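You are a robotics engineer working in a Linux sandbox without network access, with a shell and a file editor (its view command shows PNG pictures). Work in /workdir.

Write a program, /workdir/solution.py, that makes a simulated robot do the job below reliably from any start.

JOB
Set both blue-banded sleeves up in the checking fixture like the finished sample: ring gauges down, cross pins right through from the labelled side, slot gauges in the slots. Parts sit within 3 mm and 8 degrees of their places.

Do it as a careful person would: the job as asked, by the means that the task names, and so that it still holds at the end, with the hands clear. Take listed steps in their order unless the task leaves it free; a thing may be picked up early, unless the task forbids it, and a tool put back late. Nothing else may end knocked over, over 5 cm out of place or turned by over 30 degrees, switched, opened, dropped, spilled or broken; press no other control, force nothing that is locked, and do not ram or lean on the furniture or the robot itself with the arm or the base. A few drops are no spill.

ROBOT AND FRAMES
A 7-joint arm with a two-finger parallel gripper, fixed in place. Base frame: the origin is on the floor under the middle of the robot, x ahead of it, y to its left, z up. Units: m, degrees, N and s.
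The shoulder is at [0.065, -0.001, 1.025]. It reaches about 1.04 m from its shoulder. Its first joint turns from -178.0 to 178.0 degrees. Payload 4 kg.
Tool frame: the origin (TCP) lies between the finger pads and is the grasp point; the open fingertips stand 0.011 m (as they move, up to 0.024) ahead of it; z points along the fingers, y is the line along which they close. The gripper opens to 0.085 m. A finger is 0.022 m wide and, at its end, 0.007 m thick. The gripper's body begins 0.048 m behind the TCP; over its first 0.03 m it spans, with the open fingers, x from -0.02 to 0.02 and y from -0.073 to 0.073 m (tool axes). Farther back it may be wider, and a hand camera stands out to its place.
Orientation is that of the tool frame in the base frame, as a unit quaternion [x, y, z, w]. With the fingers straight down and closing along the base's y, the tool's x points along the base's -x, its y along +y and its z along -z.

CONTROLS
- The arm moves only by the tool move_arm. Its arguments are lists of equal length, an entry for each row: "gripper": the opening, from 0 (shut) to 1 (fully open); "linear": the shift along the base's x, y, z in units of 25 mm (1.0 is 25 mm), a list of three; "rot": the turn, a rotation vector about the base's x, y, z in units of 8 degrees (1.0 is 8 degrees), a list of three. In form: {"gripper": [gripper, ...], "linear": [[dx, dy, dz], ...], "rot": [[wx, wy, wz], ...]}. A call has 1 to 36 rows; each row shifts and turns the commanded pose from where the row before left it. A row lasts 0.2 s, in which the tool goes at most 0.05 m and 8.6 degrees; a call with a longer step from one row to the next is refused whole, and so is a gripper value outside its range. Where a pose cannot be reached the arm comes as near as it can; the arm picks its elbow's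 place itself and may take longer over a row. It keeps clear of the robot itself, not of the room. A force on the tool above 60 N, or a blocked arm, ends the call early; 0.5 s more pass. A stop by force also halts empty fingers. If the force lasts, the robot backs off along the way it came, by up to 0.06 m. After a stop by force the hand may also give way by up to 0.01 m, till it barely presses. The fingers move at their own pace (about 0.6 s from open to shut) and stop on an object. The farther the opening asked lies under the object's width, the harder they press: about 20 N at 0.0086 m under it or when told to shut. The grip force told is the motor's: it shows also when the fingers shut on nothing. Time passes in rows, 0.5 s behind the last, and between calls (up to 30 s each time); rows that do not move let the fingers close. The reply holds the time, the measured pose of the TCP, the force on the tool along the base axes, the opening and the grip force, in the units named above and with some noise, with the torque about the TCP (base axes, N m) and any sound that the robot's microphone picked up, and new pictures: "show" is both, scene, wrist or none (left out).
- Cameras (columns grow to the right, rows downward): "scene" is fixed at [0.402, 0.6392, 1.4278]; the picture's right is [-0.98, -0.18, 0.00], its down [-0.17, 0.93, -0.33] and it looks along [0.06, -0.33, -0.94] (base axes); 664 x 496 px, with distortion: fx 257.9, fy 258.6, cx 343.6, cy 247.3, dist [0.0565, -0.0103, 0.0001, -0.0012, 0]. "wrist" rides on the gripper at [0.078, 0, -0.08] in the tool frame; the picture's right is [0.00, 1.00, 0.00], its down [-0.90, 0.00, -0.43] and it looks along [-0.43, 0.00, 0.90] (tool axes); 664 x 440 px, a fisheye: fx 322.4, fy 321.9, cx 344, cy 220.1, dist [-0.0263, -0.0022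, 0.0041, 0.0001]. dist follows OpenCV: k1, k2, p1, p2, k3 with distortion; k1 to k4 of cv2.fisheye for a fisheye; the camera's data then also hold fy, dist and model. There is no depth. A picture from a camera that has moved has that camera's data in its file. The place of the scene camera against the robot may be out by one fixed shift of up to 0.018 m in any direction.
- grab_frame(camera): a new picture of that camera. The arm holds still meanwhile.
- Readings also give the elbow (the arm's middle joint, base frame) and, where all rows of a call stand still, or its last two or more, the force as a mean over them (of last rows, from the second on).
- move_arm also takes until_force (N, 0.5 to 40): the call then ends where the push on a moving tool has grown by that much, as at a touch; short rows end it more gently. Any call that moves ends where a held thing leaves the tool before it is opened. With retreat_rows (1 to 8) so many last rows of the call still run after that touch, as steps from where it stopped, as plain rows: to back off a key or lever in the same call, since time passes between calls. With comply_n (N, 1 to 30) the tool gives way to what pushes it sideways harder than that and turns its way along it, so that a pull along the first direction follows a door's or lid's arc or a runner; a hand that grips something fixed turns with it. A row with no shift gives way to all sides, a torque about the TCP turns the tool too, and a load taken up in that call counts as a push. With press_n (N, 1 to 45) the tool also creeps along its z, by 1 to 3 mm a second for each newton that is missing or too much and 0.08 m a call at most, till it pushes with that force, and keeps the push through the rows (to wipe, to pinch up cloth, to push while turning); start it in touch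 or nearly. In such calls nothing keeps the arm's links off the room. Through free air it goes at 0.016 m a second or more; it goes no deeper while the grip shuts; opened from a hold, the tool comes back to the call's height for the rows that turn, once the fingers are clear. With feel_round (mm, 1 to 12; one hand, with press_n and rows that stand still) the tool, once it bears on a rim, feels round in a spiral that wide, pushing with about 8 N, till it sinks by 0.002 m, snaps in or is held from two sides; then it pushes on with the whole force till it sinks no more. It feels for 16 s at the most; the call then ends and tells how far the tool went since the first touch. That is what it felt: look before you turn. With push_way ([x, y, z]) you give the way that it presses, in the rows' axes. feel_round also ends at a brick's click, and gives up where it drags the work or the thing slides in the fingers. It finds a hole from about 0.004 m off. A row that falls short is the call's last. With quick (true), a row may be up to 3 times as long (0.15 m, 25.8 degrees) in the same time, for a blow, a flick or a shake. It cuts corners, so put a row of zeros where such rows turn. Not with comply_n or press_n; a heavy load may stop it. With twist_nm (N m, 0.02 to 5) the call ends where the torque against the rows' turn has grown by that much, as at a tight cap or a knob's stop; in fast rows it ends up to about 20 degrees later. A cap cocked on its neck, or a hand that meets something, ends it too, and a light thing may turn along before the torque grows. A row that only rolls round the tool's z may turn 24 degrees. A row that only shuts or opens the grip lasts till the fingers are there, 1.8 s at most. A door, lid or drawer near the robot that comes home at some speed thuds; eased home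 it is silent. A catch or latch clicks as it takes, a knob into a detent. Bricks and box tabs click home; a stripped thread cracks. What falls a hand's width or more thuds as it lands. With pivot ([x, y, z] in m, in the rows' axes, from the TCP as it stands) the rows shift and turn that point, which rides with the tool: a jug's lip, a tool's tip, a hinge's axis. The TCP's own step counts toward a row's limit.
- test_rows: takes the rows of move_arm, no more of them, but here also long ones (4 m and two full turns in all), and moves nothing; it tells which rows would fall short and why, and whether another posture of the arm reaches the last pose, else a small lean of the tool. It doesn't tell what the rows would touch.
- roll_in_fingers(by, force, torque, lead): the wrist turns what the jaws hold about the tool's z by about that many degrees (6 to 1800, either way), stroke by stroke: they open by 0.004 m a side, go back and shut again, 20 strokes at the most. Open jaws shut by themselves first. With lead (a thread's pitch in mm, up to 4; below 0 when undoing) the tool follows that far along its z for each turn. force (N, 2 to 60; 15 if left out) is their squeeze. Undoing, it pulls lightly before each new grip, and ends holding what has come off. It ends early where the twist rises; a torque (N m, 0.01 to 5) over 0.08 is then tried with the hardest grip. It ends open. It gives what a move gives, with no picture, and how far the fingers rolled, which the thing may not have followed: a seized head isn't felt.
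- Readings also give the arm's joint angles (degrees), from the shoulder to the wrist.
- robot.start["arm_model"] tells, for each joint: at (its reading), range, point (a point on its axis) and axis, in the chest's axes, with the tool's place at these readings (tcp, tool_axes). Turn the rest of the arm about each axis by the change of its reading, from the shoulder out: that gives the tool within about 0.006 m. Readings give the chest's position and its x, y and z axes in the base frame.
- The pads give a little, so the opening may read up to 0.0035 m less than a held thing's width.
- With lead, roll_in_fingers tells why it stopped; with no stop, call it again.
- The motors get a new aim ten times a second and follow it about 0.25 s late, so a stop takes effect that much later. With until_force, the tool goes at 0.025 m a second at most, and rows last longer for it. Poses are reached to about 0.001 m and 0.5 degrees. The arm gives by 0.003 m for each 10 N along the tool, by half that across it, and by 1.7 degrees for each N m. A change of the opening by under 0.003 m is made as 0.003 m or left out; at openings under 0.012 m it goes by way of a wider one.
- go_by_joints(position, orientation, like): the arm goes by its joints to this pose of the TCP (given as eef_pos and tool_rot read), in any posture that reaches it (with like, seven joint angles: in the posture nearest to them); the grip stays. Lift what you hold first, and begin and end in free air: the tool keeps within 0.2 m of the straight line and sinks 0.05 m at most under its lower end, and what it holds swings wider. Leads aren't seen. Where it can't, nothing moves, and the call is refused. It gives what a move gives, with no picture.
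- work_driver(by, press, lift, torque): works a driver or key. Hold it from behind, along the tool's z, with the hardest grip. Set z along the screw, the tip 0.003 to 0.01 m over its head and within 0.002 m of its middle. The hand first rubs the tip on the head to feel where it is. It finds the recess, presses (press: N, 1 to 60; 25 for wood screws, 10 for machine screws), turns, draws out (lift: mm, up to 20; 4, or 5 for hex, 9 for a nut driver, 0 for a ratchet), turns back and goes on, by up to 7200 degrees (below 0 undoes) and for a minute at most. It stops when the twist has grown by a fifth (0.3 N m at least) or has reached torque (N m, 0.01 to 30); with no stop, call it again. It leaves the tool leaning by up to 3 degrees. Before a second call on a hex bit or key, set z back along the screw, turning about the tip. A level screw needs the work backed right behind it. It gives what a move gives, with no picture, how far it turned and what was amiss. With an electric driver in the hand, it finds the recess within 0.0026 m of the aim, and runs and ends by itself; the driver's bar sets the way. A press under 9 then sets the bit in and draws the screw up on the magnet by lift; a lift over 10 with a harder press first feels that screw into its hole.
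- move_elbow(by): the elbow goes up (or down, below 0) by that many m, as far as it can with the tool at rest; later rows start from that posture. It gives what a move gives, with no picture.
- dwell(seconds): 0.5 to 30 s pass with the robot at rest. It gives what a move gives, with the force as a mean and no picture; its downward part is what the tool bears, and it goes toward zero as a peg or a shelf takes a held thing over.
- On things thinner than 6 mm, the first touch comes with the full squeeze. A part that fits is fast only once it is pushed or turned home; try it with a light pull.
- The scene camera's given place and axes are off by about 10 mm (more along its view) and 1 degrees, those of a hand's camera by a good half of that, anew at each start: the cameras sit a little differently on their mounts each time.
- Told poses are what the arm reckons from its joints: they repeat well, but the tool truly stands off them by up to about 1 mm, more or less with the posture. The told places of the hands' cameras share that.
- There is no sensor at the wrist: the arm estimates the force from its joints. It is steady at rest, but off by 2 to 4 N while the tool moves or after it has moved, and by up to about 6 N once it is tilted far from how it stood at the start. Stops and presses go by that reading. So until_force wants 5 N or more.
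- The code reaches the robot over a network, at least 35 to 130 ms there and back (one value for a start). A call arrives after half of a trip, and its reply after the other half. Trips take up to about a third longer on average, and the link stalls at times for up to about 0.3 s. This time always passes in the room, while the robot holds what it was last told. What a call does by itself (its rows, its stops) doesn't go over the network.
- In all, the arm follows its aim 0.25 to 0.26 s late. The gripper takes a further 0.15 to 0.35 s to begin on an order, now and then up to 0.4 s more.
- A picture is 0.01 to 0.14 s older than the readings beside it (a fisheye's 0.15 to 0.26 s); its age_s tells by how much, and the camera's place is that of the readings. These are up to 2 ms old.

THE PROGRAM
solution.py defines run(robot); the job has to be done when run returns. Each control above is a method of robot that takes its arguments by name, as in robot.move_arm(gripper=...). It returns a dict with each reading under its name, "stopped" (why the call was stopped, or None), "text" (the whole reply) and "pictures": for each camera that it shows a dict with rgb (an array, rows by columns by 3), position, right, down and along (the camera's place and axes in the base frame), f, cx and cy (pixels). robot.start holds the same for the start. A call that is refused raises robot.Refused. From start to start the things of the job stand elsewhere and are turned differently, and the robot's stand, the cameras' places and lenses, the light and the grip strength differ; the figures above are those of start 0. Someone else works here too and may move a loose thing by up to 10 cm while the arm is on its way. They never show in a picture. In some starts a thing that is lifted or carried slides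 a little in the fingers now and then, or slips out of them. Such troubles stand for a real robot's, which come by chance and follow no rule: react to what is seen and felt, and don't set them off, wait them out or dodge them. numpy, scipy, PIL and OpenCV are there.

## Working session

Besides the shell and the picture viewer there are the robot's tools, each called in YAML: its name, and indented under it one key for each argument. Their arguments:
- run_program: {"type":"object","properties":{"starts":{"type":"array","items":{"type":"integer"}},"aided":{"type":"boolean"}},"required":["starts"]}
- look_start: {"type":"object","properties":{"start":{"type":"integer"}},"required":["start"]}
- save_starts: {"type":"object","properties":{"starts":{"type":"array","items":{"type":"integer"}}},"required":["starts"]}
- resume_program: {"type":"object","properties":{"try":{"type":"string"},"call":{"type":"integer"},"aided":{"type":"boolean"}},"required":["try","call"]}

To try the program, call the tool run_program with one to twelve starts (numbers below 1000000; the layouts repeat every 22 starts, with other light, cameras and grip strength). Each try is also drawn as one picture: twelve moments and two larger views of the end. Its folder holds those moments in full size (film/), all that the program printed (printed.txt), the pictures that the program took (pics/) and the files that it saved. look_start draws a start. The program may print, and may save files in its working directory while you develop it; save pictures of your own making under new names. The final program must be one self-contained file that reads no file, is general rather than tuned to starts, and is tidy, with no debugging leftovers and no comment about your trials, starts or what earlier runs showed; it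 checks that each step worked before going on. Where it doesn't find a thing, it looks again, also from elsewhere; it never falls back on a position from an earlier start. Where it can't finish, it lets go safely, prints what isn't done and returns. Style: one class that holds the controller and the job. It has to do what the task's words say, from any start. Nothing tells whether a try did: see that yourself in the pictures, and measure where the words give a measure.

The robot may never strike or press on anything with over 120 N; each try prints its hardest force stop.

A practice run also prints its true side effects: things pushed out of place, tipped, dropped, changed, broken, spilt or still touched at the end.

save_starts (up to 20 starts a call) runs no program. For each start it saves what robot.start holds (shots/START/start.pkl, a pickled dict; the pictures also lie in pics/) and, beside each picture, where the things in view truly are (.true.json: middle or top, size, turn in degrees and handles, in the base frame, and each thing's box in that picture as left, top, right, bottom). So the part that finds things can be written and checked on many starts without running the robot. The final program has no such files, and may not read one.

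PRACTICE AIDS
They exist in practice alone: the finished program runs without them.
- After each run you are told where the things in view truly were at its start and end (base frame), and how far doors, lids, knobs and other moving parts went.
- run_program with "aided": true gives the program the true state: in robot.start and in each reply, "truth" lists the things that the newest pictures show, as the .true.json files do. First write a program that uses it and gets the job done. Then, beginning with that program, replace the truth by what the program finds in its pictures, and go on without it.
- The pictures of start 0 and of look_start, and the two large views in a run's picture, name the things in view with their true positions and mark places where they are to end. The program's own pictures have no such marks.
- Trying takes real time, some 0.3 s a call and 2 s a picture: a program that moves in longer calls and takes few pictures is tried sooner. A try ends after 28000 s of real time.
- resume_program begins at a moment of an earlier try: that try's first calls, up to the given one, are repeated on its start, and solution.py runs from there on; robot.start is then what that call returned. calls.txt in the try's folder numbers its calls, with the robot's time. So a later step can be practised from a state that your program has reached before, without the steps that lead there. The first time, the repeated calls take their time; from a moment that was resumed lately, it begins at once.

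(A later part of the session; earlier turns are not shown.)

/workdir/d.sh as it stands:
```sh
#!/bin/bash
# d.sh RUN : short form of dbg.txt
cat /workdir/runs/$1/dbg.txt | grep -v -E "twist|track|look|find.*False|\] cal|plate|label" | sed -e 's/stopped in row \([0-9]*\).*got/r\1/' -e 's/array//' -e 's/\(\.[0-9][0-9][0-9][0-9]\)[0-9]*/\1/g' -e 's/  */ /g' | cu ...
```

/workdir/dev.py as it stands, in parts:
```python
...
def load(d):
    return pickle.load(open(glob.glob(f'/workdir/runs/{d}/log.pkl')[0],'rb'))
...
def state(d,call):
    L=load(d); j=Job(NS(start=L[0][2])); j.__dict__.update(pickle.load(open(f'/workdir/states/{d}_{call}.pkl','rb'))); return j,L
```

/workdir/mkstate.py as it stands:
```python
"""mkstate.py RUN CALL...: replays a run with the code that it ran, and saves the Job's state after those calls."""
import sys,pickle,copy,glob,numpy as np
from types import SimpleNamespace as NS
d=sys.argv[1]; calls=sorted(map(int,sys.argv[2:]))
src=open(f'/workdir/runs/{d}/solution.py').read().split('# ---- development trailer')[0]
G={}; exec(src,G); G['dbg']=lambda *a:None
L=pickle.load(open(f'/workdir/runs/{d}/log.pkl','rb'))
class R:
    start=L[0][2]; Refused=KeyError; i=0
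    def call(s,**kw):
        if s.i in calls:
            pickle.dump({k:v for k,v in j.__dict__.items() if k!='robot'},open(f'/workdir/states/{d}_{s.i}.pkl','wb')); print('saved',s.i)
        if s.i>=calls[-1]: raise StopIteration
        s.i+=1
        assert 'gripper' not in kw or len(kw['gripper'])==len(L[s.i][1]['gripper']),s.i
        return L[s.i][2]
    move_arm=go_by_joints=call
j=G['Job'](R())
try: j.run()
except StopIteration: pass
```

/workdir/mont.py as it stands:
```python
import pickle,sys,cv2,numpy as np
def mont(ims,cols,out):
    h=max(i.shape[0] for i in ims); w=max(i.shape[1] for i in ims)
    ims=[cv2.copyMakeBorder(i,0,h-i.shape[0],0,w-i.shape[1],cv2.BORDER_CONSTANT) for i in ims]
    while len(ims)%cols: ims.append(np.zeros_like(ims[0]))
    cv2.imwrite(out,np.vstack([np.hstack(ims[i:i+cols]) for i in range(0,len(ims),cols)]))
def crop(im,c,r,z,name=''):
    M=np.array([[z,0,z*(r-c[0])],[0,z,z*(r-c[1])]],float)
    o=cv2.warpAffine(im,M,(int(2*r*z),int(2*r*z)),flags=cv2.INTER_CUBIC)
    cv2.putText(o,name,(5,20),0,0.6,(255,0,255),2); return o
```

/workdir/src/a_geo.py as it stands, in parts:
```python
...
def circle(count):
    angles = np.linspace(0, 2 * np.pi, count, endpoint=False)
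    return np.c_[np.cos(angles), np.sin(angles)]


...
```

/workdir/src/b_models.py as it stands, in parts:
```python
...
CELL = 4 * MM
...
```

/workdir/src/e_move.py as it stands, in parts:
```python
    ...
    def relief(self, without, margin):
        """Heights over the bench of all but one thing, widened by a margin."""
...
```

run_program:
  starts: [6,14,18,19]

```text
start 6: the program ran to its end; ended at 504 s after 248 calls; force stops 0; side effects: none; picture: runs/018_start6/film.png
truly, at the start (base frame, m): ring gauge middle [0.489, 0.372, 0.744], turned -65.0 degrees; blue-banded sleeve middle [0.422, 0.492, 0.764], turned -32.0 degrees; cross pin middle [0.461, 0.218, 0.743], turned -87.0 degrees; slot gauge middle [0.368, 0.348, 0.75], turned 167.0 degrees; ring gauge middle [0.727, 0.262, 0.744], turned 87.0 degrees; blue-banded sleeve middle [0.876, 0.033, 0.764], turned 0.0 degrees; cross pin middle [0.596, 0.113, 0.743], turned 87.0 degrees; slot gauge middle [0.702, 0.07, 0.75], turned -9.0 degrees; checking fixture middle [0.587, 0.262, 0.768], turned -45.0 degrees
truly, at the end (base frame, m): ring gauge middle [0.552, 0.297, 0.76], turned -61.0 degrees; blue-banded sleeve middle [0.552, 0.297, 0.78], turned -134.0 degrees; cross pin middle [0.541, 0.286, 0.788], turned -45.0 degrees; slot gauge middle [0.622, 0.226, 0.817], turned 46.0 degrees; ring gauge middle [0.622, 0.227, 0.76], turned 87.0 degrees; blue-banded sleeve middle [0.622, 0.226, 0.78], turned -44.0 degrees; cross pin middle [0.611, 0.215, 0.788], turned -44.0 degrees; slot gauge middle [0.552, 0.297, 0.817], turned 46.0 degrees; checking fixture middle [0.587, 0.262, 0.768], turned -45.0 degrees; bore plug middle [0.845, 0.209, 0.753], turned -135.0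 degrees; bore plug middle [0.834, 0.248, 0.753], turned -135.0 degrees; pulse button middle [0.858, 0.352, 0.81], slid to -0.0 (shut 0.0, open 0.004)
truly, parts that move: pulse button slides from 0 (shut) to 4 (open) mm: -0 at the start, -0 to -0 on the way, -0 at the end; demagnetiser power switch turns from 0 (shut) to 60 (open) degrees: 0 at the start, 0 to 0 on the way, 0 at the end; vice jaw slides from 0 (shut) to 36 (open) mm: 0 at the start, 0 to 0 on the way, 0 at the end; vice crank turns from 0 (shut) to 3240 (open) degrees: 0 at the start, 0 to 0 on the way, 0 at the end; comparator head slides from 0 (shut) to 42 (open) mm: 0.3 at the start, 0.3 to 0.3 on the way, 0.3 at the end; comparator power button slides from 0 (shut) to 4 (open) mm: -0 at the start, -0 to -0 on the way, -0 at the end; comparator zero button slides from 0 (shut) to 4 (open) mm: -0 at the start, -0 to -0 on the way, -0 at the end; parts scale tare button slides from 0 (shut) to 2 (open) mm: -0 at the start, -0 to -0 on the way, -0 at the end
Trouble: a slot gauge slipped out of the fingers.
Trouble: a slot gauge has to be turned over.
Both sleeves are set up.

start 14: the program ran to its end; ended at 997 s after 469 calls; force stops 0; side effects: none; picture: runs/018_start14/film.png
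truly, at the start (base frame, m): ring gauge middle [0.695, 0.273, 0.744], turned -165.0 degrees; blue-banded sleeve middle [0.295, 0.322, 0.764], turned -45.0 degrees; cross pin middle [0.44, 0.124, 0.743], turned -24.0 degrees; slot gauge middle [0.288, 0.221, 0.75], turned 40.0 degrees; ring gauge middle [0.711, 0.091, 0.744], turned -76.0 degrees; blue-banded sleeve middle [0.633, 0.021, 0.764], turned 51.0 degrees; cross pin middle [0.681, -0.036, 0.743], turned -44.0 degrees; slot gauge middle [0.741, -0.062, 0.75], turned 93.0 degrees; checking fixture middle [0.552, 0.156, 0.768], turned -45.0 degrees; glued sample middle [0.297, 0.425, 0.784], turned -45.0 degrees; pulse button middle [0.822, 0.246, 0.81], slid to -0.0 (shut 0.0, open 0.004); bore plug middle [0.799, 0.142, 0.753], turned -135.0 degrees; bore plug middle [0.81, 0.103, 0.753], turned -135.0 degrees; vice jaw middle [0.472, 0.574, 0.784], slid to 0.0 (shut 0.0, open 0.036)
truly, at the end (base frame, m): ring gauge middle [0.587, 0.12, 0.76], turned -168.0 degrees; blue-banded sleeve middle [0.587, 0.121, 0.78], turned -45.0 degrees; cross pin middle [0.506, 0.18, 0.788], turned -44.0 degrees; slot gauge middle [0.517, 0.192, 0.817], turned 46.0 degrees; ring gauge middle [0.517, 0.191, 0.76], turned -76.0 degrees; blue-banded sleeve middle [0.517, 0.191, 0.78], turned 46.0 degrees; cross pin middle [0.576, 0.11, 0.788], turned -46.0 degrees; slot gauge middle [0.587, 0.121, 0.817], turned 134.0 degrees; checking fixture middle [0.552, 0.156, 0.768], turned -45.0 degrees; bore plug middle [0.81, 0.103, 0.753], turned -135.0 degrees; bore plug middle [0.799, 0.142, 0.753], turned -135.0 degrees; pulse button middle [0.822, 0.246, 0.81], slid to -0.0 (shut 0.0, open 0.004)
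truly, parts that move: pulse button slides from 0 (shut) to 4 (open) mm: -0 at the start, -0 to -0 on the way, -0 at the end; vice jaw slides from 0 (shut) to 36 (open) mm: 0 at the start, 0 to 0 on the way, 0 at the end; demagnetiser power switch turns from 0 (shut) to 60 (open) degrees: 0 at the start, 0 to 0 on the way, 0 at the end; vice crank turns from 0 (shut) to 3240 (open) degrees: 0 at the start, 0 to 0 on the way, 0 at the end; comparator head slides from 0 (shut) to 42 (open) mm: 0.3 at the start, 0.3 to 0.3 on the way, 0.3 at the end; comparator power button slides from 0 (shut) to 4 (open) mm: -0 at the start, -0 to -0 on the way, -0 at the end; comparator zero button slides from 0 (shut) to 4 (open) mm: -0 at the start, -0 to -0 on the way, -0 at the end; parts scale tare button slides from 0 (shut) to 2 (open) mm: -0 at the start, -0 to -0 on the way, -0 at the end
Trouble: a ring gauge could not be reached with the fingers.
Trouble: a ring gauge is no longer where it was.
Trouble: a ring gauge is no longer where it was.
Trouble: a ring gauge is no longer where it was.
Trouble: a ring gauge is no longer where it was.
Trouble: a ring gauge is no longer where it was.
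Trouble: a ring gauge is no longer where it was.
Trouble: a ring gauge could not be reached with the fingers.
Trouble: a ring gauge could not be reached with the fingers.
Trouble: a ring gauge could not be reached with the fingers.
Trouble: a ring gauge had to be drawn clear.
Trouble: a cross pin slipped out of the fingers.
Trouble: a slot gauge slipped out of the fingers.
Both sleeves are set up.

start 18: the program ran to its end; ended at 619 s after 307 calls; force stops 0; side effects: none; picture: runs/018_start18/film.png
truly, at the start (base frame, m): ring gauge middle [0.459, 0.387, 0.744], turned 125.0 degrees; blue-banded sleeve middle [0.375, 0.453, 0.764], turned 96.0 degrees; cross pin middle [0.445, 0.288, 0.743], turned 16.0 degrees; slot gauge middle [0.36, 0.331, 0.75], turned -31.0 degrees; ring gauge middle [0.779, 0.324, 0.744], turned -34.0 degrees; blue-banded sleeve middle [0.774, 0.082, 0.764], turned 170.0 degrees; cross pin middle [0.5, 0.146, 0.743], turned 1.0 degrees; slot gauge middle [0.688, 0.011, 0.75], turned 162.0 degrees; glued sample middle [0.333, 0.531, 0.784], turned -45.0 degrees
truly, at the end (base frame, m): ring gauge middle [0.551, 0.297, 0.76], turned 126.0 degrees; blue-banded sleeve middle [0.551, 0.297, 0.78], turned 137.0 degrees; cross pin middle [0.54, 0.286, 0.788], turned -44.0 degrees; slot gauge middle [0.551, 0.296, 0.817], turned -43.0 degrees; ring gauge middle [0.622, 0.226, 0.76], turned 56.0 degrees; blue-banded sleeve middle [0.622, 0.226, 0.78], turned -134.0 degrees; cross pin middle [0.611, 0.216, 0.788], turned -43.0 degrees; slot gauge middle [0.621, 0.226, 0.817], turned -134.0 degrees; checking fixture middle [0.586, 0.262, 0.768], turned -45.0 degrees; bore plug middle [0.845, 0.209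, 0.753], turned -135.0 degrees; bore plug middle [0.834, 0.248, 0.753], turned -135.0 degrees; pulse button middle [0.858, 0.352, 0.81], slid to -0.0 (shut 0.0, open 0.004)
truly, parts that move: vice jaw slides from 0 (shut) to 36 (open) mm: 0 at the start, 0 to 0 on the way, 0 at the end; vice crank turns from 0 (shut) to 3240 (open) degrees: 0 at the start, 0 to 0 on the way, 0 at the end; pulse button slides from 0 (shut) to 4 (open) mm: -0 at the start, -0 to -0 on the way, -0 at the end; demagnetiser power switch turns from 0 (shut) to 60 (open) degrees: 0 at the start, 0 to 0 on the way, 0 at the end; comparator head slides from 0 (shut) to 42 (open) mm: 0.3 at the start, 0.3 to 0.3 on the way, 0.3 at the end; comparator power button slides from 0 (shut) to 4 (open) mm: -0 at the start, -0 to -0 on the way, -0 at the end; comparator zero button slides from 0 (shut) to 4 (open) mm: -0 at the start, -0 to -0 on the way, -0 at the end
Trouble: a sleeve would not go in.
Both sleeves are set up.

start 19: the program ran to its end; ended at 997 s after 471 calls; force stops 0; side effects: none; picture: runs/018_start19/film.png
truly, at the start (base frame, m): ring gauge middle [0.63, 0.374, 0.744], turned -27.0 degrees; blue-banded sleeve middle [0.476, 0.423, 0.764], turned 67.0 degrees; cross pin middle [0.479, 0.229, 0.743], turned -180.0 degrees; slot gauge middle [0.42, 0.354, 0.75], turned -8.0 degrees; ring gauge middle [0.745, 0.063, 0.744], turned -102.0 degrees; blue-banded sleeve middle [0.907, 0.02, 0.764], turned -162.0 degrees; cross pin middle [0.674, -0.017, 0.743], turned 121.0 degrees; slot gauge middle [0.856, -0.072, 0.75], turned 84.0 degrees; checking fixture middle [0.622, 0.226, 0.768], turned -45.0 degrees; glued sample middle [0.368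, 0.496, 0.784], turned -45.0 degrees
truly, at the end (base frame, m): ring gauge middle [0.587, 0.262, 0.76], turned -27.0 degrees; blue-banded sleeve middle [0.587, 0.261, 0.78], turned 136.0 degrees; cross pin middle [0.576, 0.251, 0.788], turned -46.0 degrees; slot gauge middle [0.587, 0.261, 0.817], turned -45.0 degrees; ring gauge middle [0.658, 0.192, 0.76], turned -102.0 degrees; blue-banded sleeve middle [0.658, 0.192, 0.78], turned 45.0 degrees; cross pin middle [0.647, 0.18, 0.788], turned -44.0 degrees; slot gauge middle [0.658, 0.192, 0.817], turned 134.0 degrees; checking fixture middle [0.622, 0.226, 0.768], turned -45.0 degrees; bore plug middle [0.88, 0.173, 0.753], turned -135.0 degrees; bore plug middle [0.87, 0.212, 0.753], turned -135.0 degrees; pulse button middle [0.893, 0.316, 0.81], slid to -0.0 (shut 0.0, open 0.004)
truly, parts that move: pulse button slides from 0 (shut) to 4 (open) mm: -0 at the start, -0 to -0 on the way, -0 at the end; vice jaw slides from 0 (shut) to 36 (open) mm: 0 at the start, 0 to 0 on the way, 0 at the end; demagnetiser power switch turns from 0 (shut) to 60 (open) degrees: 0 at the start, 0 to 0 on the way, 0 at the end; vice crank turns from 0 (shut) to 3240 (open) degrees: 0 at the start, 0 to 0 on the way, 0 at the end; comparator head slides from 0 (shut) to 42 (open) mm: 0.3 at the start, 0.3 to 0.3 on the way, 0.3 at the end; comparator power button slides from 0 (shut) to 4 (open) mm: -0 at the start, -0 to -0 on the way, -0 at the end; comparator zero button slides from 0 (shut) to 4 (open) mm: -0 at the start, -0 to -0 on the way, -0 at the end; parts scale tare button slides from 0 (shut) to 2 (open) mm: -0 at the start, -0 to -0 on the way, -0 at the end
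Trouble: a sleeve could not be lined up.
Trouble: a sleeve could not be lined up.
Trouble: a sleeve could not be lined up.
Trouble: a sleeve slipped out of the fingers.
Trouble: a sleeve slipped out of the fingers.
Trouble: a sleeve slipped out of the fingers.
Trouble: a cross pin was not gripped properly.
Both sleeves are set up.
```

```bash
cd /workdir; ./d.sh 018_start14 | grep -v "^\[22 " | sed -n 14,90p
```

```text
[47 120s] grip sleeve [0.76 0.77] [-0.07 0.2 -0.66 0.03 -0.11 0. ] 0.0339
[49 127s] grip sleeve [0.84 0.8 ] [-0.06 0.25 -0.77 -0.02 -0.22 -0. ] 0.0339
[52 135s] stopped r20 [ 0.31 -0.49 7.66]
[52 135s] pushed [ 0.56 -0.13 4.66] [-0.4, -0.9, -1.0]
[53 136s] grip sleeve [0.71 0.78] [-0.16 0.19 3.1 0.04 -0.21 0. ] 0.0339
[53 136s] short 0.9943
[57 142s] inspect sleeve [0.75 0.89] [('right', ([ -0.24, -0.05, 0.93, 0.36, 0.48, 178.86]))]
[57 142s] plan ring gauge 46.9 open 0.078 0.0090 lean 0.0 heading 28.0
[59 148s] hover ring gauge [0.52 0.48] [ 0.45 -1.07 0. -0. 0. -0. ]
[62 154s] stopped r3 [-0.34 -0.3 5.16]
[62 154s] TROUBLE a ring gauge could not be reached with the fingers
[68 163s] find ring gauge [742.56 533.83 762.99] [-0.88 0.35 -0.32] [0.49 0.5 ] True True
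[68 163s] plan ring gauge 1.3 open 0.078 0.0090 lean 0.0 heading -54.0
[70 171s] hover ring gauge [0.86 0.8 ] [-0.32 -0.09 -0. 0. 0. -0. ]
[74 179s] shut 0.0561 35.0 [-0.07 -0. 0.06]
[76 183s] grip ring gauge [0.72 0.93] [-0.12 0.14 -0.41 0.04 -0.62 0.01] 0.0561
[78 190s] pushed [0.02 0.14 0.01] [-0.3, -0.3, 3.0]
[79 191s] grip ring gauge [0.55 0.88] [-0.23 0.19 -0.26 0.07 -1.08 0.01] 0.0561
[79 191s] short -0.1389
[83 197s] inspect ring gauge [0.75 0.95] [('left', ([ 0.67, 0.26, -0.04, 0.49, 0.23, 44.83]))]
[83 197s] plan ring gauge 145.0 open 0.078 0.0090 lean 60.0 heading -25.0
[85 205s] hover ring gauge [0.2 0.17] [ 1.67 1.69 0. -0. -0. -4.42]
[85 205s] TROUBLE a ring gauge is no longer where it was
[86 208s] unwind [66.6, 74.2, 77.8, 24.7, -23.2, 62.7, -75.9]
[93 221s] find ring gauge [1089.41 542.85 735.78] [-0. -0. 1.] [0.37 0.39] True True
[93 221s] find ring gauge [912.35 251.66 735.78] [ 0. -0. 1.] [0.34 0.34] True True
[93 221s] find ring gauge [742.15 414.63 735.78] [0. 0. 1.] [0.15 0.33] True True
[93 221s] find ring gauge [680.81 260.61 735.78] [-0. -0. 1.] [0.25 0.21] True True
[93 221s] find ring gauge [1078.97 558.19 735.78] [0. 0. 1.] [0.35 0. ] True True
[93 221s] find ring gauge [689.85 801.94 735.78] [0. 0. 1.] [0.17 0.18] True True
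[99 234s] find ring gauge [938.43 711.7 735.78] [-0. 0. 1.] [0.28 0.5 ] True True
[99 234s] find ring gauge [1099.84 547.16 735.78] [-0. -0. 1.] [0.34 0.31] True True
[99 234s] find ring gauge [1082.04 547.11 735.78] [0. 0. 1.] [0.27 0.37] True True
[99 234s] find ring gauge [699.08 978.28 735.78] [0. 0. 1.] [0.2 0.28] True True
[99 234s] find ring gauge [918.08 871.42 735.78] [0. 0. 1.] [0.09 0.29] True True
[99 234s] find ring gauge [991.89 833.83 735.78] [0. 0. 1.] [0.02 0.27] True True
[111 254s] find ring gauge [739.92 548.03 735.78] [ 0. -0. 1.] [0.57 0.37] True True
[111 254s] plan ring gauge 10.5 open 0.078 0.0090 lean 35.0 heading 36.0
[113 265s] hover ring gauge [0.1 0.07] [ 1.03 -0.81 -0. -0. -0. -0. ]
[113 265s] TROUBLE a ring gauge is no longer where it was
[119 273s] find ring gauge [1078.01 558.73 735.78] [-0. -0. 1.] [0.35 0.43] True True
[119 273s] find ring gauge [910.38 249.7 735.78] [0. 0. 1.] [0.35 0.35] True True
[119 273s] find ring gauge [724.46 407.23 735.78] [ 0. -0. 1.] [0.16 0.36] True True
[125 284s] find ring gauge [936.26 711.48 735.78] [-0. -0. 1.] [0.31 0.48] True True
[125 284s] find ring gauge [902.37 239.5 735.78] [0. 0. 1.] [0.33 0.39] True True
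[125 284s] find ring gauge [1114.12 535.9 735.78] [-0. 0. 1.] [0.35 0.32] True True
[125 284s] find ring gauge [1080.98 546.4 735.78] [ 0. -0. 1.] [0.28 0.34] True True
[125 284s] find ring gauge [862.33 406.04 735.78] [0. 0. 1.] [0.21 0.37] True True
[125 284s] find ring gauge [1128.3 521.36 735.78] [0. 0. 1.] [0.31 0.25] True True
[125 284s] find ring gauge [1092.83 558.13 735.78] [-0. -0. 1.] [0.27 0.3 ] True True
[125 284s] find ring gauge [701.75 969.35 735.78] [-0. 0. 1.] [0.25 0.25] True True
[125 284s] find ring gauge [991.8 799.57 735.78] [0. 0. 1.] [0.1 0.38] True True
[137 305s] find ring gauge [739.05 547.99 735.78] [ 0. -0. 1.] [0.55 0.38] True True
[137 305s] plan ring gauge 9.7 open 0.078 0.0090 lean 35.0 heading 36.0
[139 320s] hover ring gauge [0.08 0.07] [ 0.5 -0.14 0. -0. -0. 0. ]
[139 320s] TROUBLE a ring gauge is no longer where it was
[145 331s] find ring gauge [937.92 711.13 735.78] [0. 0. 1.] [0.45 0.49] True True
[145 331s] find ring gauge [938.26 711.48 735.78] [-0. -0. 1.] [0.43 0.49] True True
[145 331s] find ring gauge [912.08 247.18 735.78] [0. 0. 1.] [0.35 0.35] True True
[145 331s] find ring gauge [1114.66 540.52 735.78] [-0. -0. 1.] [0.37 0.32] True True
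[145 331s] find ring gauge [1127.1 525.96 735.78] [-0. -0. 1.] [0.29 0.31] True True
[145 331s] find ring gauge [1081.35 547.9 735.78] [-0. -0. 1.] [0.22 0.35] True True
[145 331s] find ring gauge [725.09 405.84 735.78] [-0. -0. 1.] [0.17 0.37] True True
[145 331s] find ring gauge [768.33 442.36 735.78] [0. 0. 1.] [0.13 0.31] True True
[145 331s] find ring gauge [872.61 407.02 735.78] [ 0. -0. 1.] [0.13 0.18] True True
[151 344s] find ring gauge [938.03 713.52 735.78] [0. 0. 1.] [0.32 0.49] True True
[151 344s] find ring gauge [902.26 238.87 735.78] [0. 0. 1.] [0.32 0.42] True True
[151 344s] find ring gauge [865.05 402.49 735.78] [ 0. -0. 1.] [0.23 0.35] True True
[151 344s] find ring gauge [1009.21 781.87 735.78] [-0. 0. 1.] [0.11 0.45] True True
[151 344s] find ring gauge [692.34 966.26 735.78] [0. 0. 1.] [0.18 0.27] True True
[163 366s] find ring gauge [738.86 547.57 735.78] [ 0. -0. 1.] [0.57 0.35] True True
[163 366s] plan ring gauge 9.6 open 0.078 0.0090 lean 35.0 heading 48.0
[165 379s] hover ring gauge [0.1 0.06] [ 0.74 -0.48 -0. -0. 0. -0. ]
[165 379s] TROUBLE a ring gauge is no longer where it was
[171 389s] find ring gauge [938.51 712.81 735.78] [-0. 0. 1.] [0.43 0.51] True True
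[171 389s] find ring gauge [938.57 712.96 735.78] [-0. 0. 1.] [0.43 0.51] True True
[171 389s] find ring gauge [1078.98 559.59 735.78] [0. 0. 1.] [0.38 0.4 ] True True
```

```bash
cd /workdir; ./d.sh 018_start14 | grep "^\[22 " | head -20;  ./d.sh 018_start14 | grep -v -E "^\[22 |find.* \[0\.[0-4]|find.* \[0\. |grip|short|pushed" | sed -n 22,75p; cat show.py
```

```text
[22 62s] find sample [303.2 431.65 735.57] [ 0. -0. 1.] [0.66 0.87] True True
[22 62s] find sleeve [293.84 321.8 735.57] [-0. -0. 1.] [0.71 0.6 ] True True
[22 62s] find sleeve [632.78 21.55 735.57] [-0. 0. 1.] [0.75 0.5 ] True True
[22 62s] find ring gauge [710.9 91.31 735.57] [ 0. -0. 1.] [0.92 0.77] True True
[22 62s] find ring gauge [694.8 274.17 735.57] [-0. -0. 1.] [0.84 0.56] True True
[22 62s] find cross pin [666.69 -50.65 744.17] [0.69 0.72 0. ] [0.71 0.88] True True
[22 62s] find cross pin [431.26 105.07 744.17] [0.41 0.91 0. ] [0.7 0.87] True True
[22 62s] find slot gauge [740.68 -61.93 735.57] [ 0. -0. 1.] [0.85 0.86] True True
[22 62s] find slot gauge [287.3 221.16 735.57] [ 0. -0. 1.] [0.83 0.87] True True
[22 62s] plan sleeve 0.2 open 0.056 0.042 lean 0.0 heading -10.0
[86 208s] unwind [66.6, 74.2, 77.8, 24.7, -23.2, 62.7, -75.9]
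[111 254s] find ring gauge [739.92 548.03 735.78] [ 0. -0. 1.] [0.57 0.37] True True
[111 254s] plan ring gauge 10.5 open 0.078 0.0090 lean 35.0 heading 36.0
[113 265s] hover ring gauge [0.1 0.07] [ 1.03 -0.81 -0. -0. -0. -0. ]
[113 265s] TROUBLE a ring gauge is no longer where it was
[137 305s] find ring gauge [739.05 547.99 735.78] [ 0. -0. 1.] [0.55 0.38] True True
[137 305s] plan ring gauge 9.7 open 0.078 0.0090 lean 35.0 heading 36.0
[139 320s] hover ring gauge [0.08 0.07] [ 0.5 -0.14 0. -0. -0. 0. ]
[139 320s] TROUBLE a ring gauge is no longer where it was
[163 366s] find ring gauge [738.86 547.57 735.78] [ 0. -0. 1.] [0.57 0.35] True True
[163 366s] plan ring gauge 9.6 open 0.078 0.0090 lean 35.0 heading 48.0
[165 379s] hover ring gauge [0.1 0.06] [ 0.74 -0.48 -0. -0. 0. -0. ]
[165 379s] TROUBLE a ring gauge is no longer where it was
[189 422s] find ring gauge [739.58 548.13 735.78] [ 0. -0. 1.] [0.57 0.38] True True
[189 422s] plan ring gauge 9.6 open 0.078 0.0090 lean 35.0 heading 48.0
[191 438s] hover ring gauge [0.09 0.07] [ 1.41 -1.11 -0. 0. 0. -0. ]
[191 438s] TROUBLE a ring gauge is no longer where it was
[215 479s] find ring gauge [739.72 548.12 735.78] [-0. -0. 1.] [0.57 0.37] True True
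[215 479s] plan ring gauge 9.7 open 0.078 0.0090 lean 35.0 heading 37.0
[217 495s] hover ring gauge [0.09 0.07] [ 0.28 -0.25 -0. 0. -0. 0. ]
[217 495s] TROUBLE a ring gauge is no longer where it was
[241 538s] find ring gauge [739.57 548.5 735.78] [ 0. -0. 1.] [0.62 0. ] True True
[241 538s] find ring gauge [739.55 548.49 735.78] [ 0. -0. 1.] [0.62 0. ] True True
[254 567s] unwind [127.4, -51.8, 111.4, 62.3, 30.0, 73.4, 44.2]
[257 578s] find ring gauge [693.83 273.38 735.78] [-0. -0. 1.] [0.89 0.61] True True
[257 578s] plan ring gauge 3.0 open 0.078 0.0090 lean 0.0 heading -54.0
[259 598s] hover ring gauge [0.83 0.55] [ 0.73 -0.47 0. 0. 0. -0. ]
[261 600s] stopped r6 [ 5.14 4.19 57.46]
[261 600s] TROUBLE a ring gauge could not be reached with the fingers
[273 622s] find ring gauge [694.77 272.44 735.78] [-0. -0. 1.] [0.78 0.56] True True
[273 622s] plan ring gauge 2.4 open 0.078 0.0090 lean 0.0 heading 139.0
[275 632s] hover ring gauge [0.8 0.61] [ 0.27 0.19 -0. -0. -0. -0. ]
[277 634s] stopped r5 [ 1.66 1.96 54.56]
[277 634s] TROUBLE a ring gauge could not be reached with the fingers
[289 658s] find ring gauge [694.83 272.13 735.78] [-0. -0. 1.] [0.76 0.55] True True
[289 658s] plan ring gauge 4.7 open 0.078 0.0090 lean 0.0 heading 88.0
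[291 667s] hover ring gauge [0.67 0.42] [ 0.12 0.11 0. -0. -0. -0. ]
[293 669s] stopped r6 [ 4.25 -0.14 55.06]
[293 669s] TROUBLE a ring gauge could not be reached with the fingers
[305 691s] find ring gauge [695.02 272.3 735.78] [-0. -0. 1.] [0.79 0.56] True True
[305 691s] plan ring gauge 5.7 open 0.078 0.0090 lean 15.0 heading -107.0
[307 703s] hover ring gauge [0.78 0.56] [-0.11 0.67 0. 0. -0. 0. ]
[307 703s] drag 41.6467 [255 0] [-0.04 -0.02 0. ]
[311 712s] TROUBLE a ring gauge had to be drawn clear
[317 725s] find ring gauge [662.38 258.28 735.78] [ 0. -0. 1.] [0.92 0.6 ] True True
[317 725s] plan ring gauge 4.2 open 0.078 0.0090 lean 0.0 heading -84.0
[319 739s] hover ring gauge [0.86 0.76] [ 0.35 0.34 -0. 0. -0. -0. ]
[323 746s] shut 0.0555 34.8 [-0.23 -0.32 0.36]
[332 764s] inspect ring gauge [0.68 1. ] [('right', ([ 0.11, 0.36, 0.12, 0.3 , -0.13, 44.88]))]
[332 764s] plan cross pin 3.2 open 0.0419 0.0 lean 5.0 heading 66.0
[334 773s] hover cross pin [0.68 0.86] [ 0.52 0.37 0. 0. -0. 0.17]
[338 780s] shut 0.0195 35.1 [-0.07 0.53 0.17]
[349 800s] inspect cross pin [0.76 0.89] [('left', ([ 0.02, -0.49, -0.01, -1.16, 0.03, 0.06]))]
[349 800s] plan cross pin 2.9 open 0.0419 0.0 lean 0.0 heading 46.0
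import pickle,sys,cv2,numpy as np,glob
from mont import *
d=glob.glob('runs/'+sys.argv[1]+'*')[0]
L=pickle.load(open(d+'/log.pkl','rb'))
ims=[]
crop_=len(sys.argv)>3
for i in eval(sys.argv[2]):
    while not L[i][2].get('pictures'): i+=1
    im=L[i][2]['pictures']['wrist']['rgb'][:,:,::-1].copy()
    if crop_:
        x0,x1,y0,y1,z=eval(sys.argv[3]); im=cv2.resize(im[y0:y1,x0:x1],None,fx=z,fy=z,interpolation=cv2.INTER_CUBIC)
    cv2.putText(im,str(i),(5,20),0,0.6,(255,0,255),2); ims.append(im)
mont(ims,max(1,1400//ims[0].shape[1]),'v/a.png')
```

View /workdir/runs/018_start14/film.png

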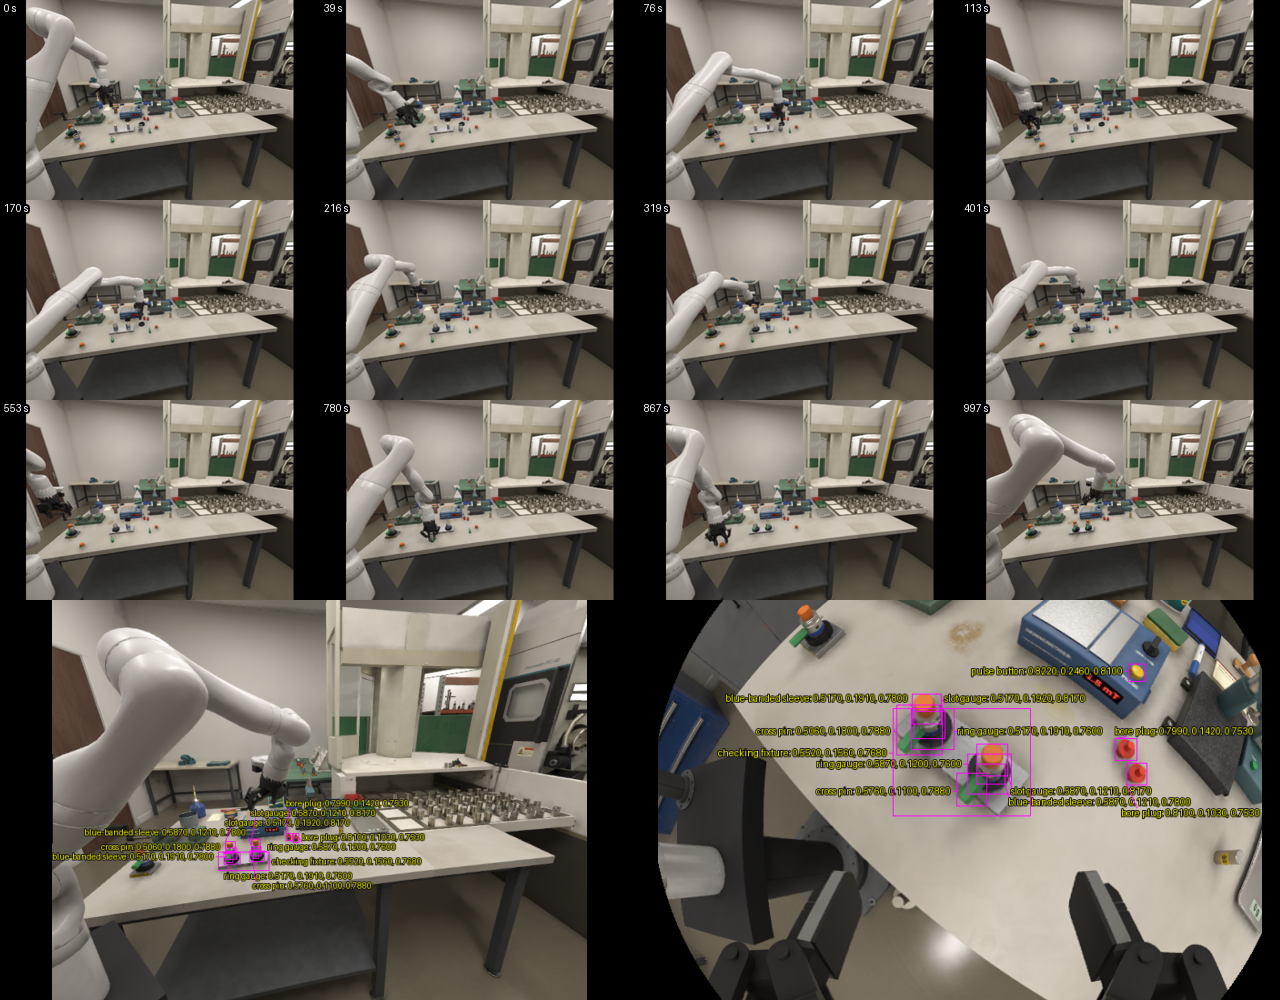

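```bash
cd /workdir; python show.py 018_start14 "[59,66,259,275]"; python - <<'E'
from dev import *
L=load('018_start14')
for i in (58,59,60,61,62,258,259,260,261,275,276,277,291,292,293,307,308,309,310,311,319,320,321,322):
    n,kw,o=L[i]
    print(i,len(kw['gripper']),kw.get('until_force'),np.round(np.array(o['eef_pos'])*1000),o['force'],o['joint angles'],(o['stopped'] or '')[:70])
E
```

```text
58 15 None [694. 273. 826.] [0.0, 0.3, 0.0] [32.9, 67.2, 36.6, 37.5, -33.7, 81.6, 16.9] 
59 2 None [695. 273. 826.] [-0.3, 0.0, -0.3] [33.0, 67.2, 36.6, 37.5, -33.7, 81.6, 16.9] 
60 1 None [695. 272. 826.] [-0.5, 0.2, -1.2] [32.8, 67.2, 36.6, 37.4, -33.6, 81.6, 17.0] 
61 13 10 [694. 272. 762.] [0.6, 1.0, 1.4] [33.1, 71.0, 34.7, 41.2, -34.1, 74.5, 18.5] 
62 3 10 [695. 272. 761.] [0.9, -0.7, 0.9] [32.9, 70.9, 34.4, 41.4, -34.2, 74.2, 19.0] stopped in row 3: the force on the tool changed by as much as was aske
258 19 None [694. 273. 825.] [1.0, 0.2, 1.9] [26.7, 65.3, 13.0, 37.1, -12.2, 78.3, -72.6] 
259 2 None [694. 273. 826.] [0.9, 0.3, 2.1] [26.7, 65.3, 13.0, 37.2, -12.1, 78.2, -72.6] 
260 1 None [694. 273. 825.] [0.9, 0.3, 1.9] [26.7, 65.3, 13.0, 37.2, -12.2, 78.2, -72.6] 
261 13 10 [700. 277. 820.] [-0.3, 0.0, 1.1] [26.7, 65.1, 12.7, 38.7, -12.5, 75.3, -72.2] stopped in row 6: the force on the tool changed by as much as was aske
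275 2 None [694. 273. 826.] [1.6, 0.6, 0.3] [16.9, 67.2, -24.4, 36.1, 22.7, 79.4, 107.7] 
276 1 None [694. 272. 826.] [0.9, 1.2, 0.1] [16.8, 67.3, -24.4, 35.9, 22.7, 79.5, 107.9] 
277 13 10 [697. 275. 817.] [0.5, 0.3, 1.4] [16.3, 67.1, -24.5, 38.3, 22.7, 76.3, 107.3] stopped in row 5: the force on the tool changed by as much as was aske
291 2 None [694. 272. 826.] [0.0, -0.3, 0.9] [19.9, 65.7, -11.7, 36.8, 10.7, 78.0, 61.4] 
292 1 None [695. 273. 825.] [-0.2, 0.2, 0.8] [19.9, 66.0, -11.7, 36.3, 10.7, 78.1, 61.4] 
293 13 10 [699. 272. 817.] [-0.6, -0.2, 1.7] [19.9, 66.0, -11.4, 37.8, 11.0, 75.7, 61.0] stopped in row 6: the force on the tool changed by as much as was aske
307 2 None [693. 269. 830.] [0.8, 0.0, 1.3] [24.7, 57.2, 17.7, 57.6, -31.5, 61.7, -108.1] 
308 4 None [695. 273. 817.] [1.3, 0.2, 1.1] [29.9, 66.4, 24.7, 38.1, -23.2, 78.3, -119.7] 
309 14 6 [695. 273. 775.] [2.3, -0.4, 0.9] [30.0, 69.3, 24.2, 39.3, -23.5, 74.7, -119.4] 
310 10 None [659. 258. 770.] [2.9, 2.1, 3.5] [32.4, 63.1, 23.8, 55.4, -23.4, 65.5, -116.1] 
311 3 None [658. 258. 807.] [1.6, 1.7, 0.2] [32.5, 60.5, 24.3, 54.1, -22.5, 69.5, -116.7] 
319 2 None [663. 259. 826.] [0.8, 1.0, 1.6] [29.8, 59.3, 18.3, 51.3, -16.8, 71.4, -99.0] 
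320 1 None [663. 259. 826.] [1.0, 0.9, 1.5] [29.8, 59.3, 18.3, 51.3, -16.8, 71.4, -99.0] 
321 13 10 [663. 259. 762.] [0.7, 0.8, 1.2] [30.1, 63.7, 17.8, 54.2, -17.5, 64.3, -98.5] 
322 3 10 [662. 258. 756.] [1.8, 0.5, 0.0] [30.1, 64.0, 17.7, 54.6, -17.5, 63.6, -98.4] 
```

View /workdir/v/a.png

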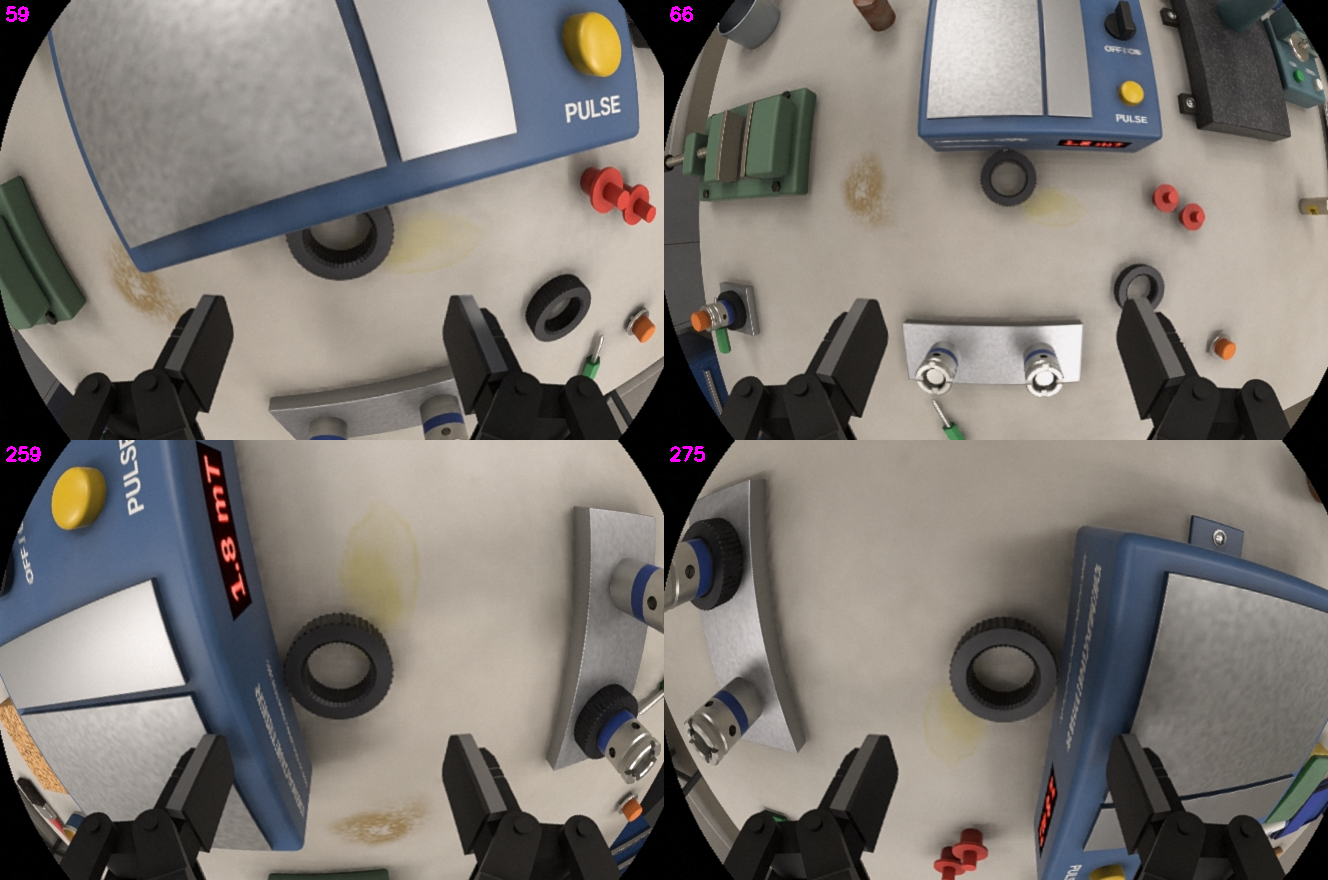

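```bash
cd /workdir
time python mkstate.py 018_start14 22 57 68 257; python - <<'E'
from dev import *
ims=[]
for c in (22,57,257):
    j,L=state('018_start14',c)
    for a in (j.clutter,j.relief(None,0)):
        im=cv2.applyColorMap(np.uint8(np.clip(a/0.16,0,1)*255),cv2.COLORMAP_JET)
        p=((np.array([.695,.273])-j.corner)/CELL)
        im=cv2.resize(im,None,fx=4,fy=4,interpolation=cv2.INTER_NEAREST); cv2.circle(im,(int(p[1]*4+2),int(p[0]*4+2)),28,(255,255,255),1)
        x,y=(p*4).astype(int); ims.append(im[x-200:x+240,y-220:y+220][::-1,::-1])
mont(ims[::2]+ims[1::2],3,'v/a.png')
E
```

```text
saved 22
saved 57
Trouble: a ring gauge could not be reached with the fingers.
saved 68
Trouble: a ring gauge is no longer where it was.
Trouble: a ring gauge is no longer where it was.
Trouble: a ring gauge is no longer where it was.
Trouble: a ring gauge is no longer where it was.
Trouble: a ring gauge is no longer where it was.
Trouble: a ring gauge is no longer where it was.
saved 257
real	3m0.273s
user	3m4.073s
sys	0m2.371s
```

View /workdir/v/a.png

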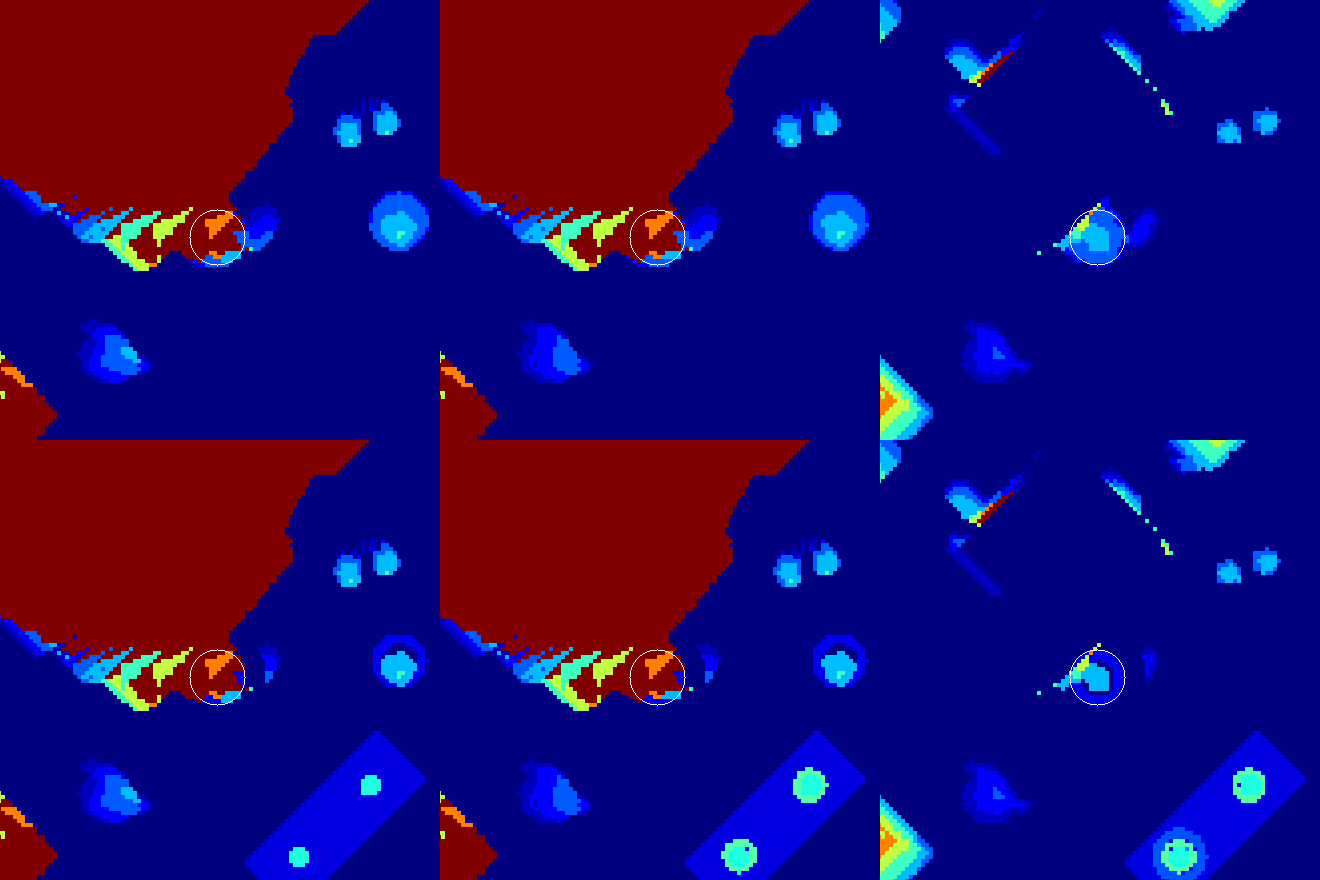

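```bash
cd /workdir; ./d.sh 018_start18 | grep -v "^\[22 .*find" | awk '/TROUBLE/{t=NR} {a[NR]=$0} END{for(i=1;i<=t+14;i++) print a[i]}' | tail -62
```

```text
[2 6s] fixture 0.8896 [581.42 267.04 732.7 ]
[22 57s] plan sleeve 1.7 open 0.056 0.042 lean 0.0 heading -12.0
[24 73s] hover sleeve [0.67 0.65] [ 0.79 -0.5 0. 0. 0. 0. ]
[28 81s] shut 0.0339 34.6 [0.42 0.4 0.02]
[29 82s] grip sleeve [0.76 0.76] [-0.04 0.07 -0.9 0.07 -0. 0. ] 0.0339
[31 88s] grip sleeve [0.83 0.75] [-0. 0.02 -0.9 0.1 0.01 -0. ] 0.0339
[33 95s] pushed [-0.05 0.34 0.6 ] [-1.2, -0.9, 4.8]
[34 96s] grip sleeve [0.71 0.73] [-0.18 -0. -0.96 0.12 -0.14 -6. ] 0.0339
[34 96s] short 0.6569
[37 103s] grip sleeve [0.82 0.73] [-0.07 0.04 -0.87 0.08 -0.02 -0. ] 0.0339
[41 114s] pushed [0.09 0.19 0.67] [-1.9, -0.9, 5.0]
[42 115s] grip sleeve [0.71 0.72] [-0.21 0.02 -0.93 0.12 -0.24 -6. ] 0.0339
[42 115s] short 0.7271
[45 122s] grip sleeve [0.84 0.74] [ -0.08 -0.02 -0.91 0.13 -0.03 -12. ] 0.0339
[48 129s] stopped r14 [-0.49 -1.61 35.41]
[48 129s] pushed [ 0.8 -1.48 32.41] [-0.9, -3.5, -3.2]
[49 130s] grip sleeve [0.69 0.75] [ -0.52 -0.01 -0.66 0.18 -0.75 -18. ] 0.0339
[49 130s] short 32.1626
[52 135s] grip sleeve [0.78 0.75] [ -0.96 0.02 -0.9 0.4 -1.71 -24. ] 0.0339
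[55 142s] pushed [-0.08 1.45 0.59] [0.9, 0.5, 5.4]
[56 143s] grip sleeve [0.71 0.76] [-0.24 0.1 -1.08 0.03 -0.65 0. ] 0.0339
[56 143s] short 0.7819
[59 150s] grip sleeve [0.83 0.72] [-0.44 0.06 -1.02 0.11 -0.93 -6. ] 0.0339
[64 160s] stopped r20 [-1.23 0.97 3.72]
[64 160s] pushed [-1.56 -0.18 0.72] [-4.2, 1.3, 0.2]
[65 161s] grip sleeve [0.72 0.75] [ -0.64 -0.03 -1.21 0.2 -1.26 -12. ] 0.0339
[65 161s] short 0.9032
[68 168s] grip sleeve [0.84 0.77] [ -0.73 0. -1.05 0.3 -1.27 -18. ] 0.0339
[72 176s] stopped r20 [ 1.13 -1.41 3.74]
[72 176s] pushed [ 1.79 -0.21 0.74] [1.8, -2.3, -0.4]
[73 177s] grip sleeve [0.67 0.75] [-0.23 0.15 -1.13 0.01 -0.6 -0. ] 0.0339
[73 177s] short 0.8374
[74 182s] TROUBLE a sleeve would not go in
[76 189s] stopped r15 [0.01 0.03 4.5 ]
[104 231s] find sleeve [600.26 78.08 735.96] [ 0. -0. 1.] [0.78 0.59] True True
[107 245s] unwind [104.8, 40.2, 88.3, 96.4, -24.3, 64.5, -41.0]
[110 254s] plan sleeve 0.2 open 0.056 0.042 lean 0.0 heading -6.0
[112 261s] hover sleeve [0.73 0.57] [ 0.86 0.35 -0. 0. 0. 0. ]
[116 268s] shut 0.0339 34.4 [ 0.38 -0.23 0.42]
[117 269s] grip sleeve [0.74 0.72] [ 0.03 0.08 -0.66 0.01 -0.05 -0. ] 0.0339
[119 274s] grip sleeve [0.83 0.73] [ 0.06 0.1 -0.77 -0.12 -0.08 -31. ] 0.0339
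[121 278s] grip sleeve [0.81 0.75] [ 0.02 0.09 -0.72 0.04 -0.17 -0. ] 0.0339
[123 283s] grip sleeve [0.82 0.73] [ 0.09 0.11 -0.84 0. -0.18 -0. ] 0.0339
[128 292s] pushed [0.03 0.27 0.84] [-0.5, -2.3, 4.3]
[129 293s] grip sleeve [0.73 0.71] [-0.16 0.09 -0.78 0.03 -0.48 -0. ] 0.0339
[129 293s] short 0.7791
[133 300s] inspect sleeve [0.73 0.83] [('left', ([-0.06, 0.69, 0.86, 0.22, 0.26, 90.02]))]
```

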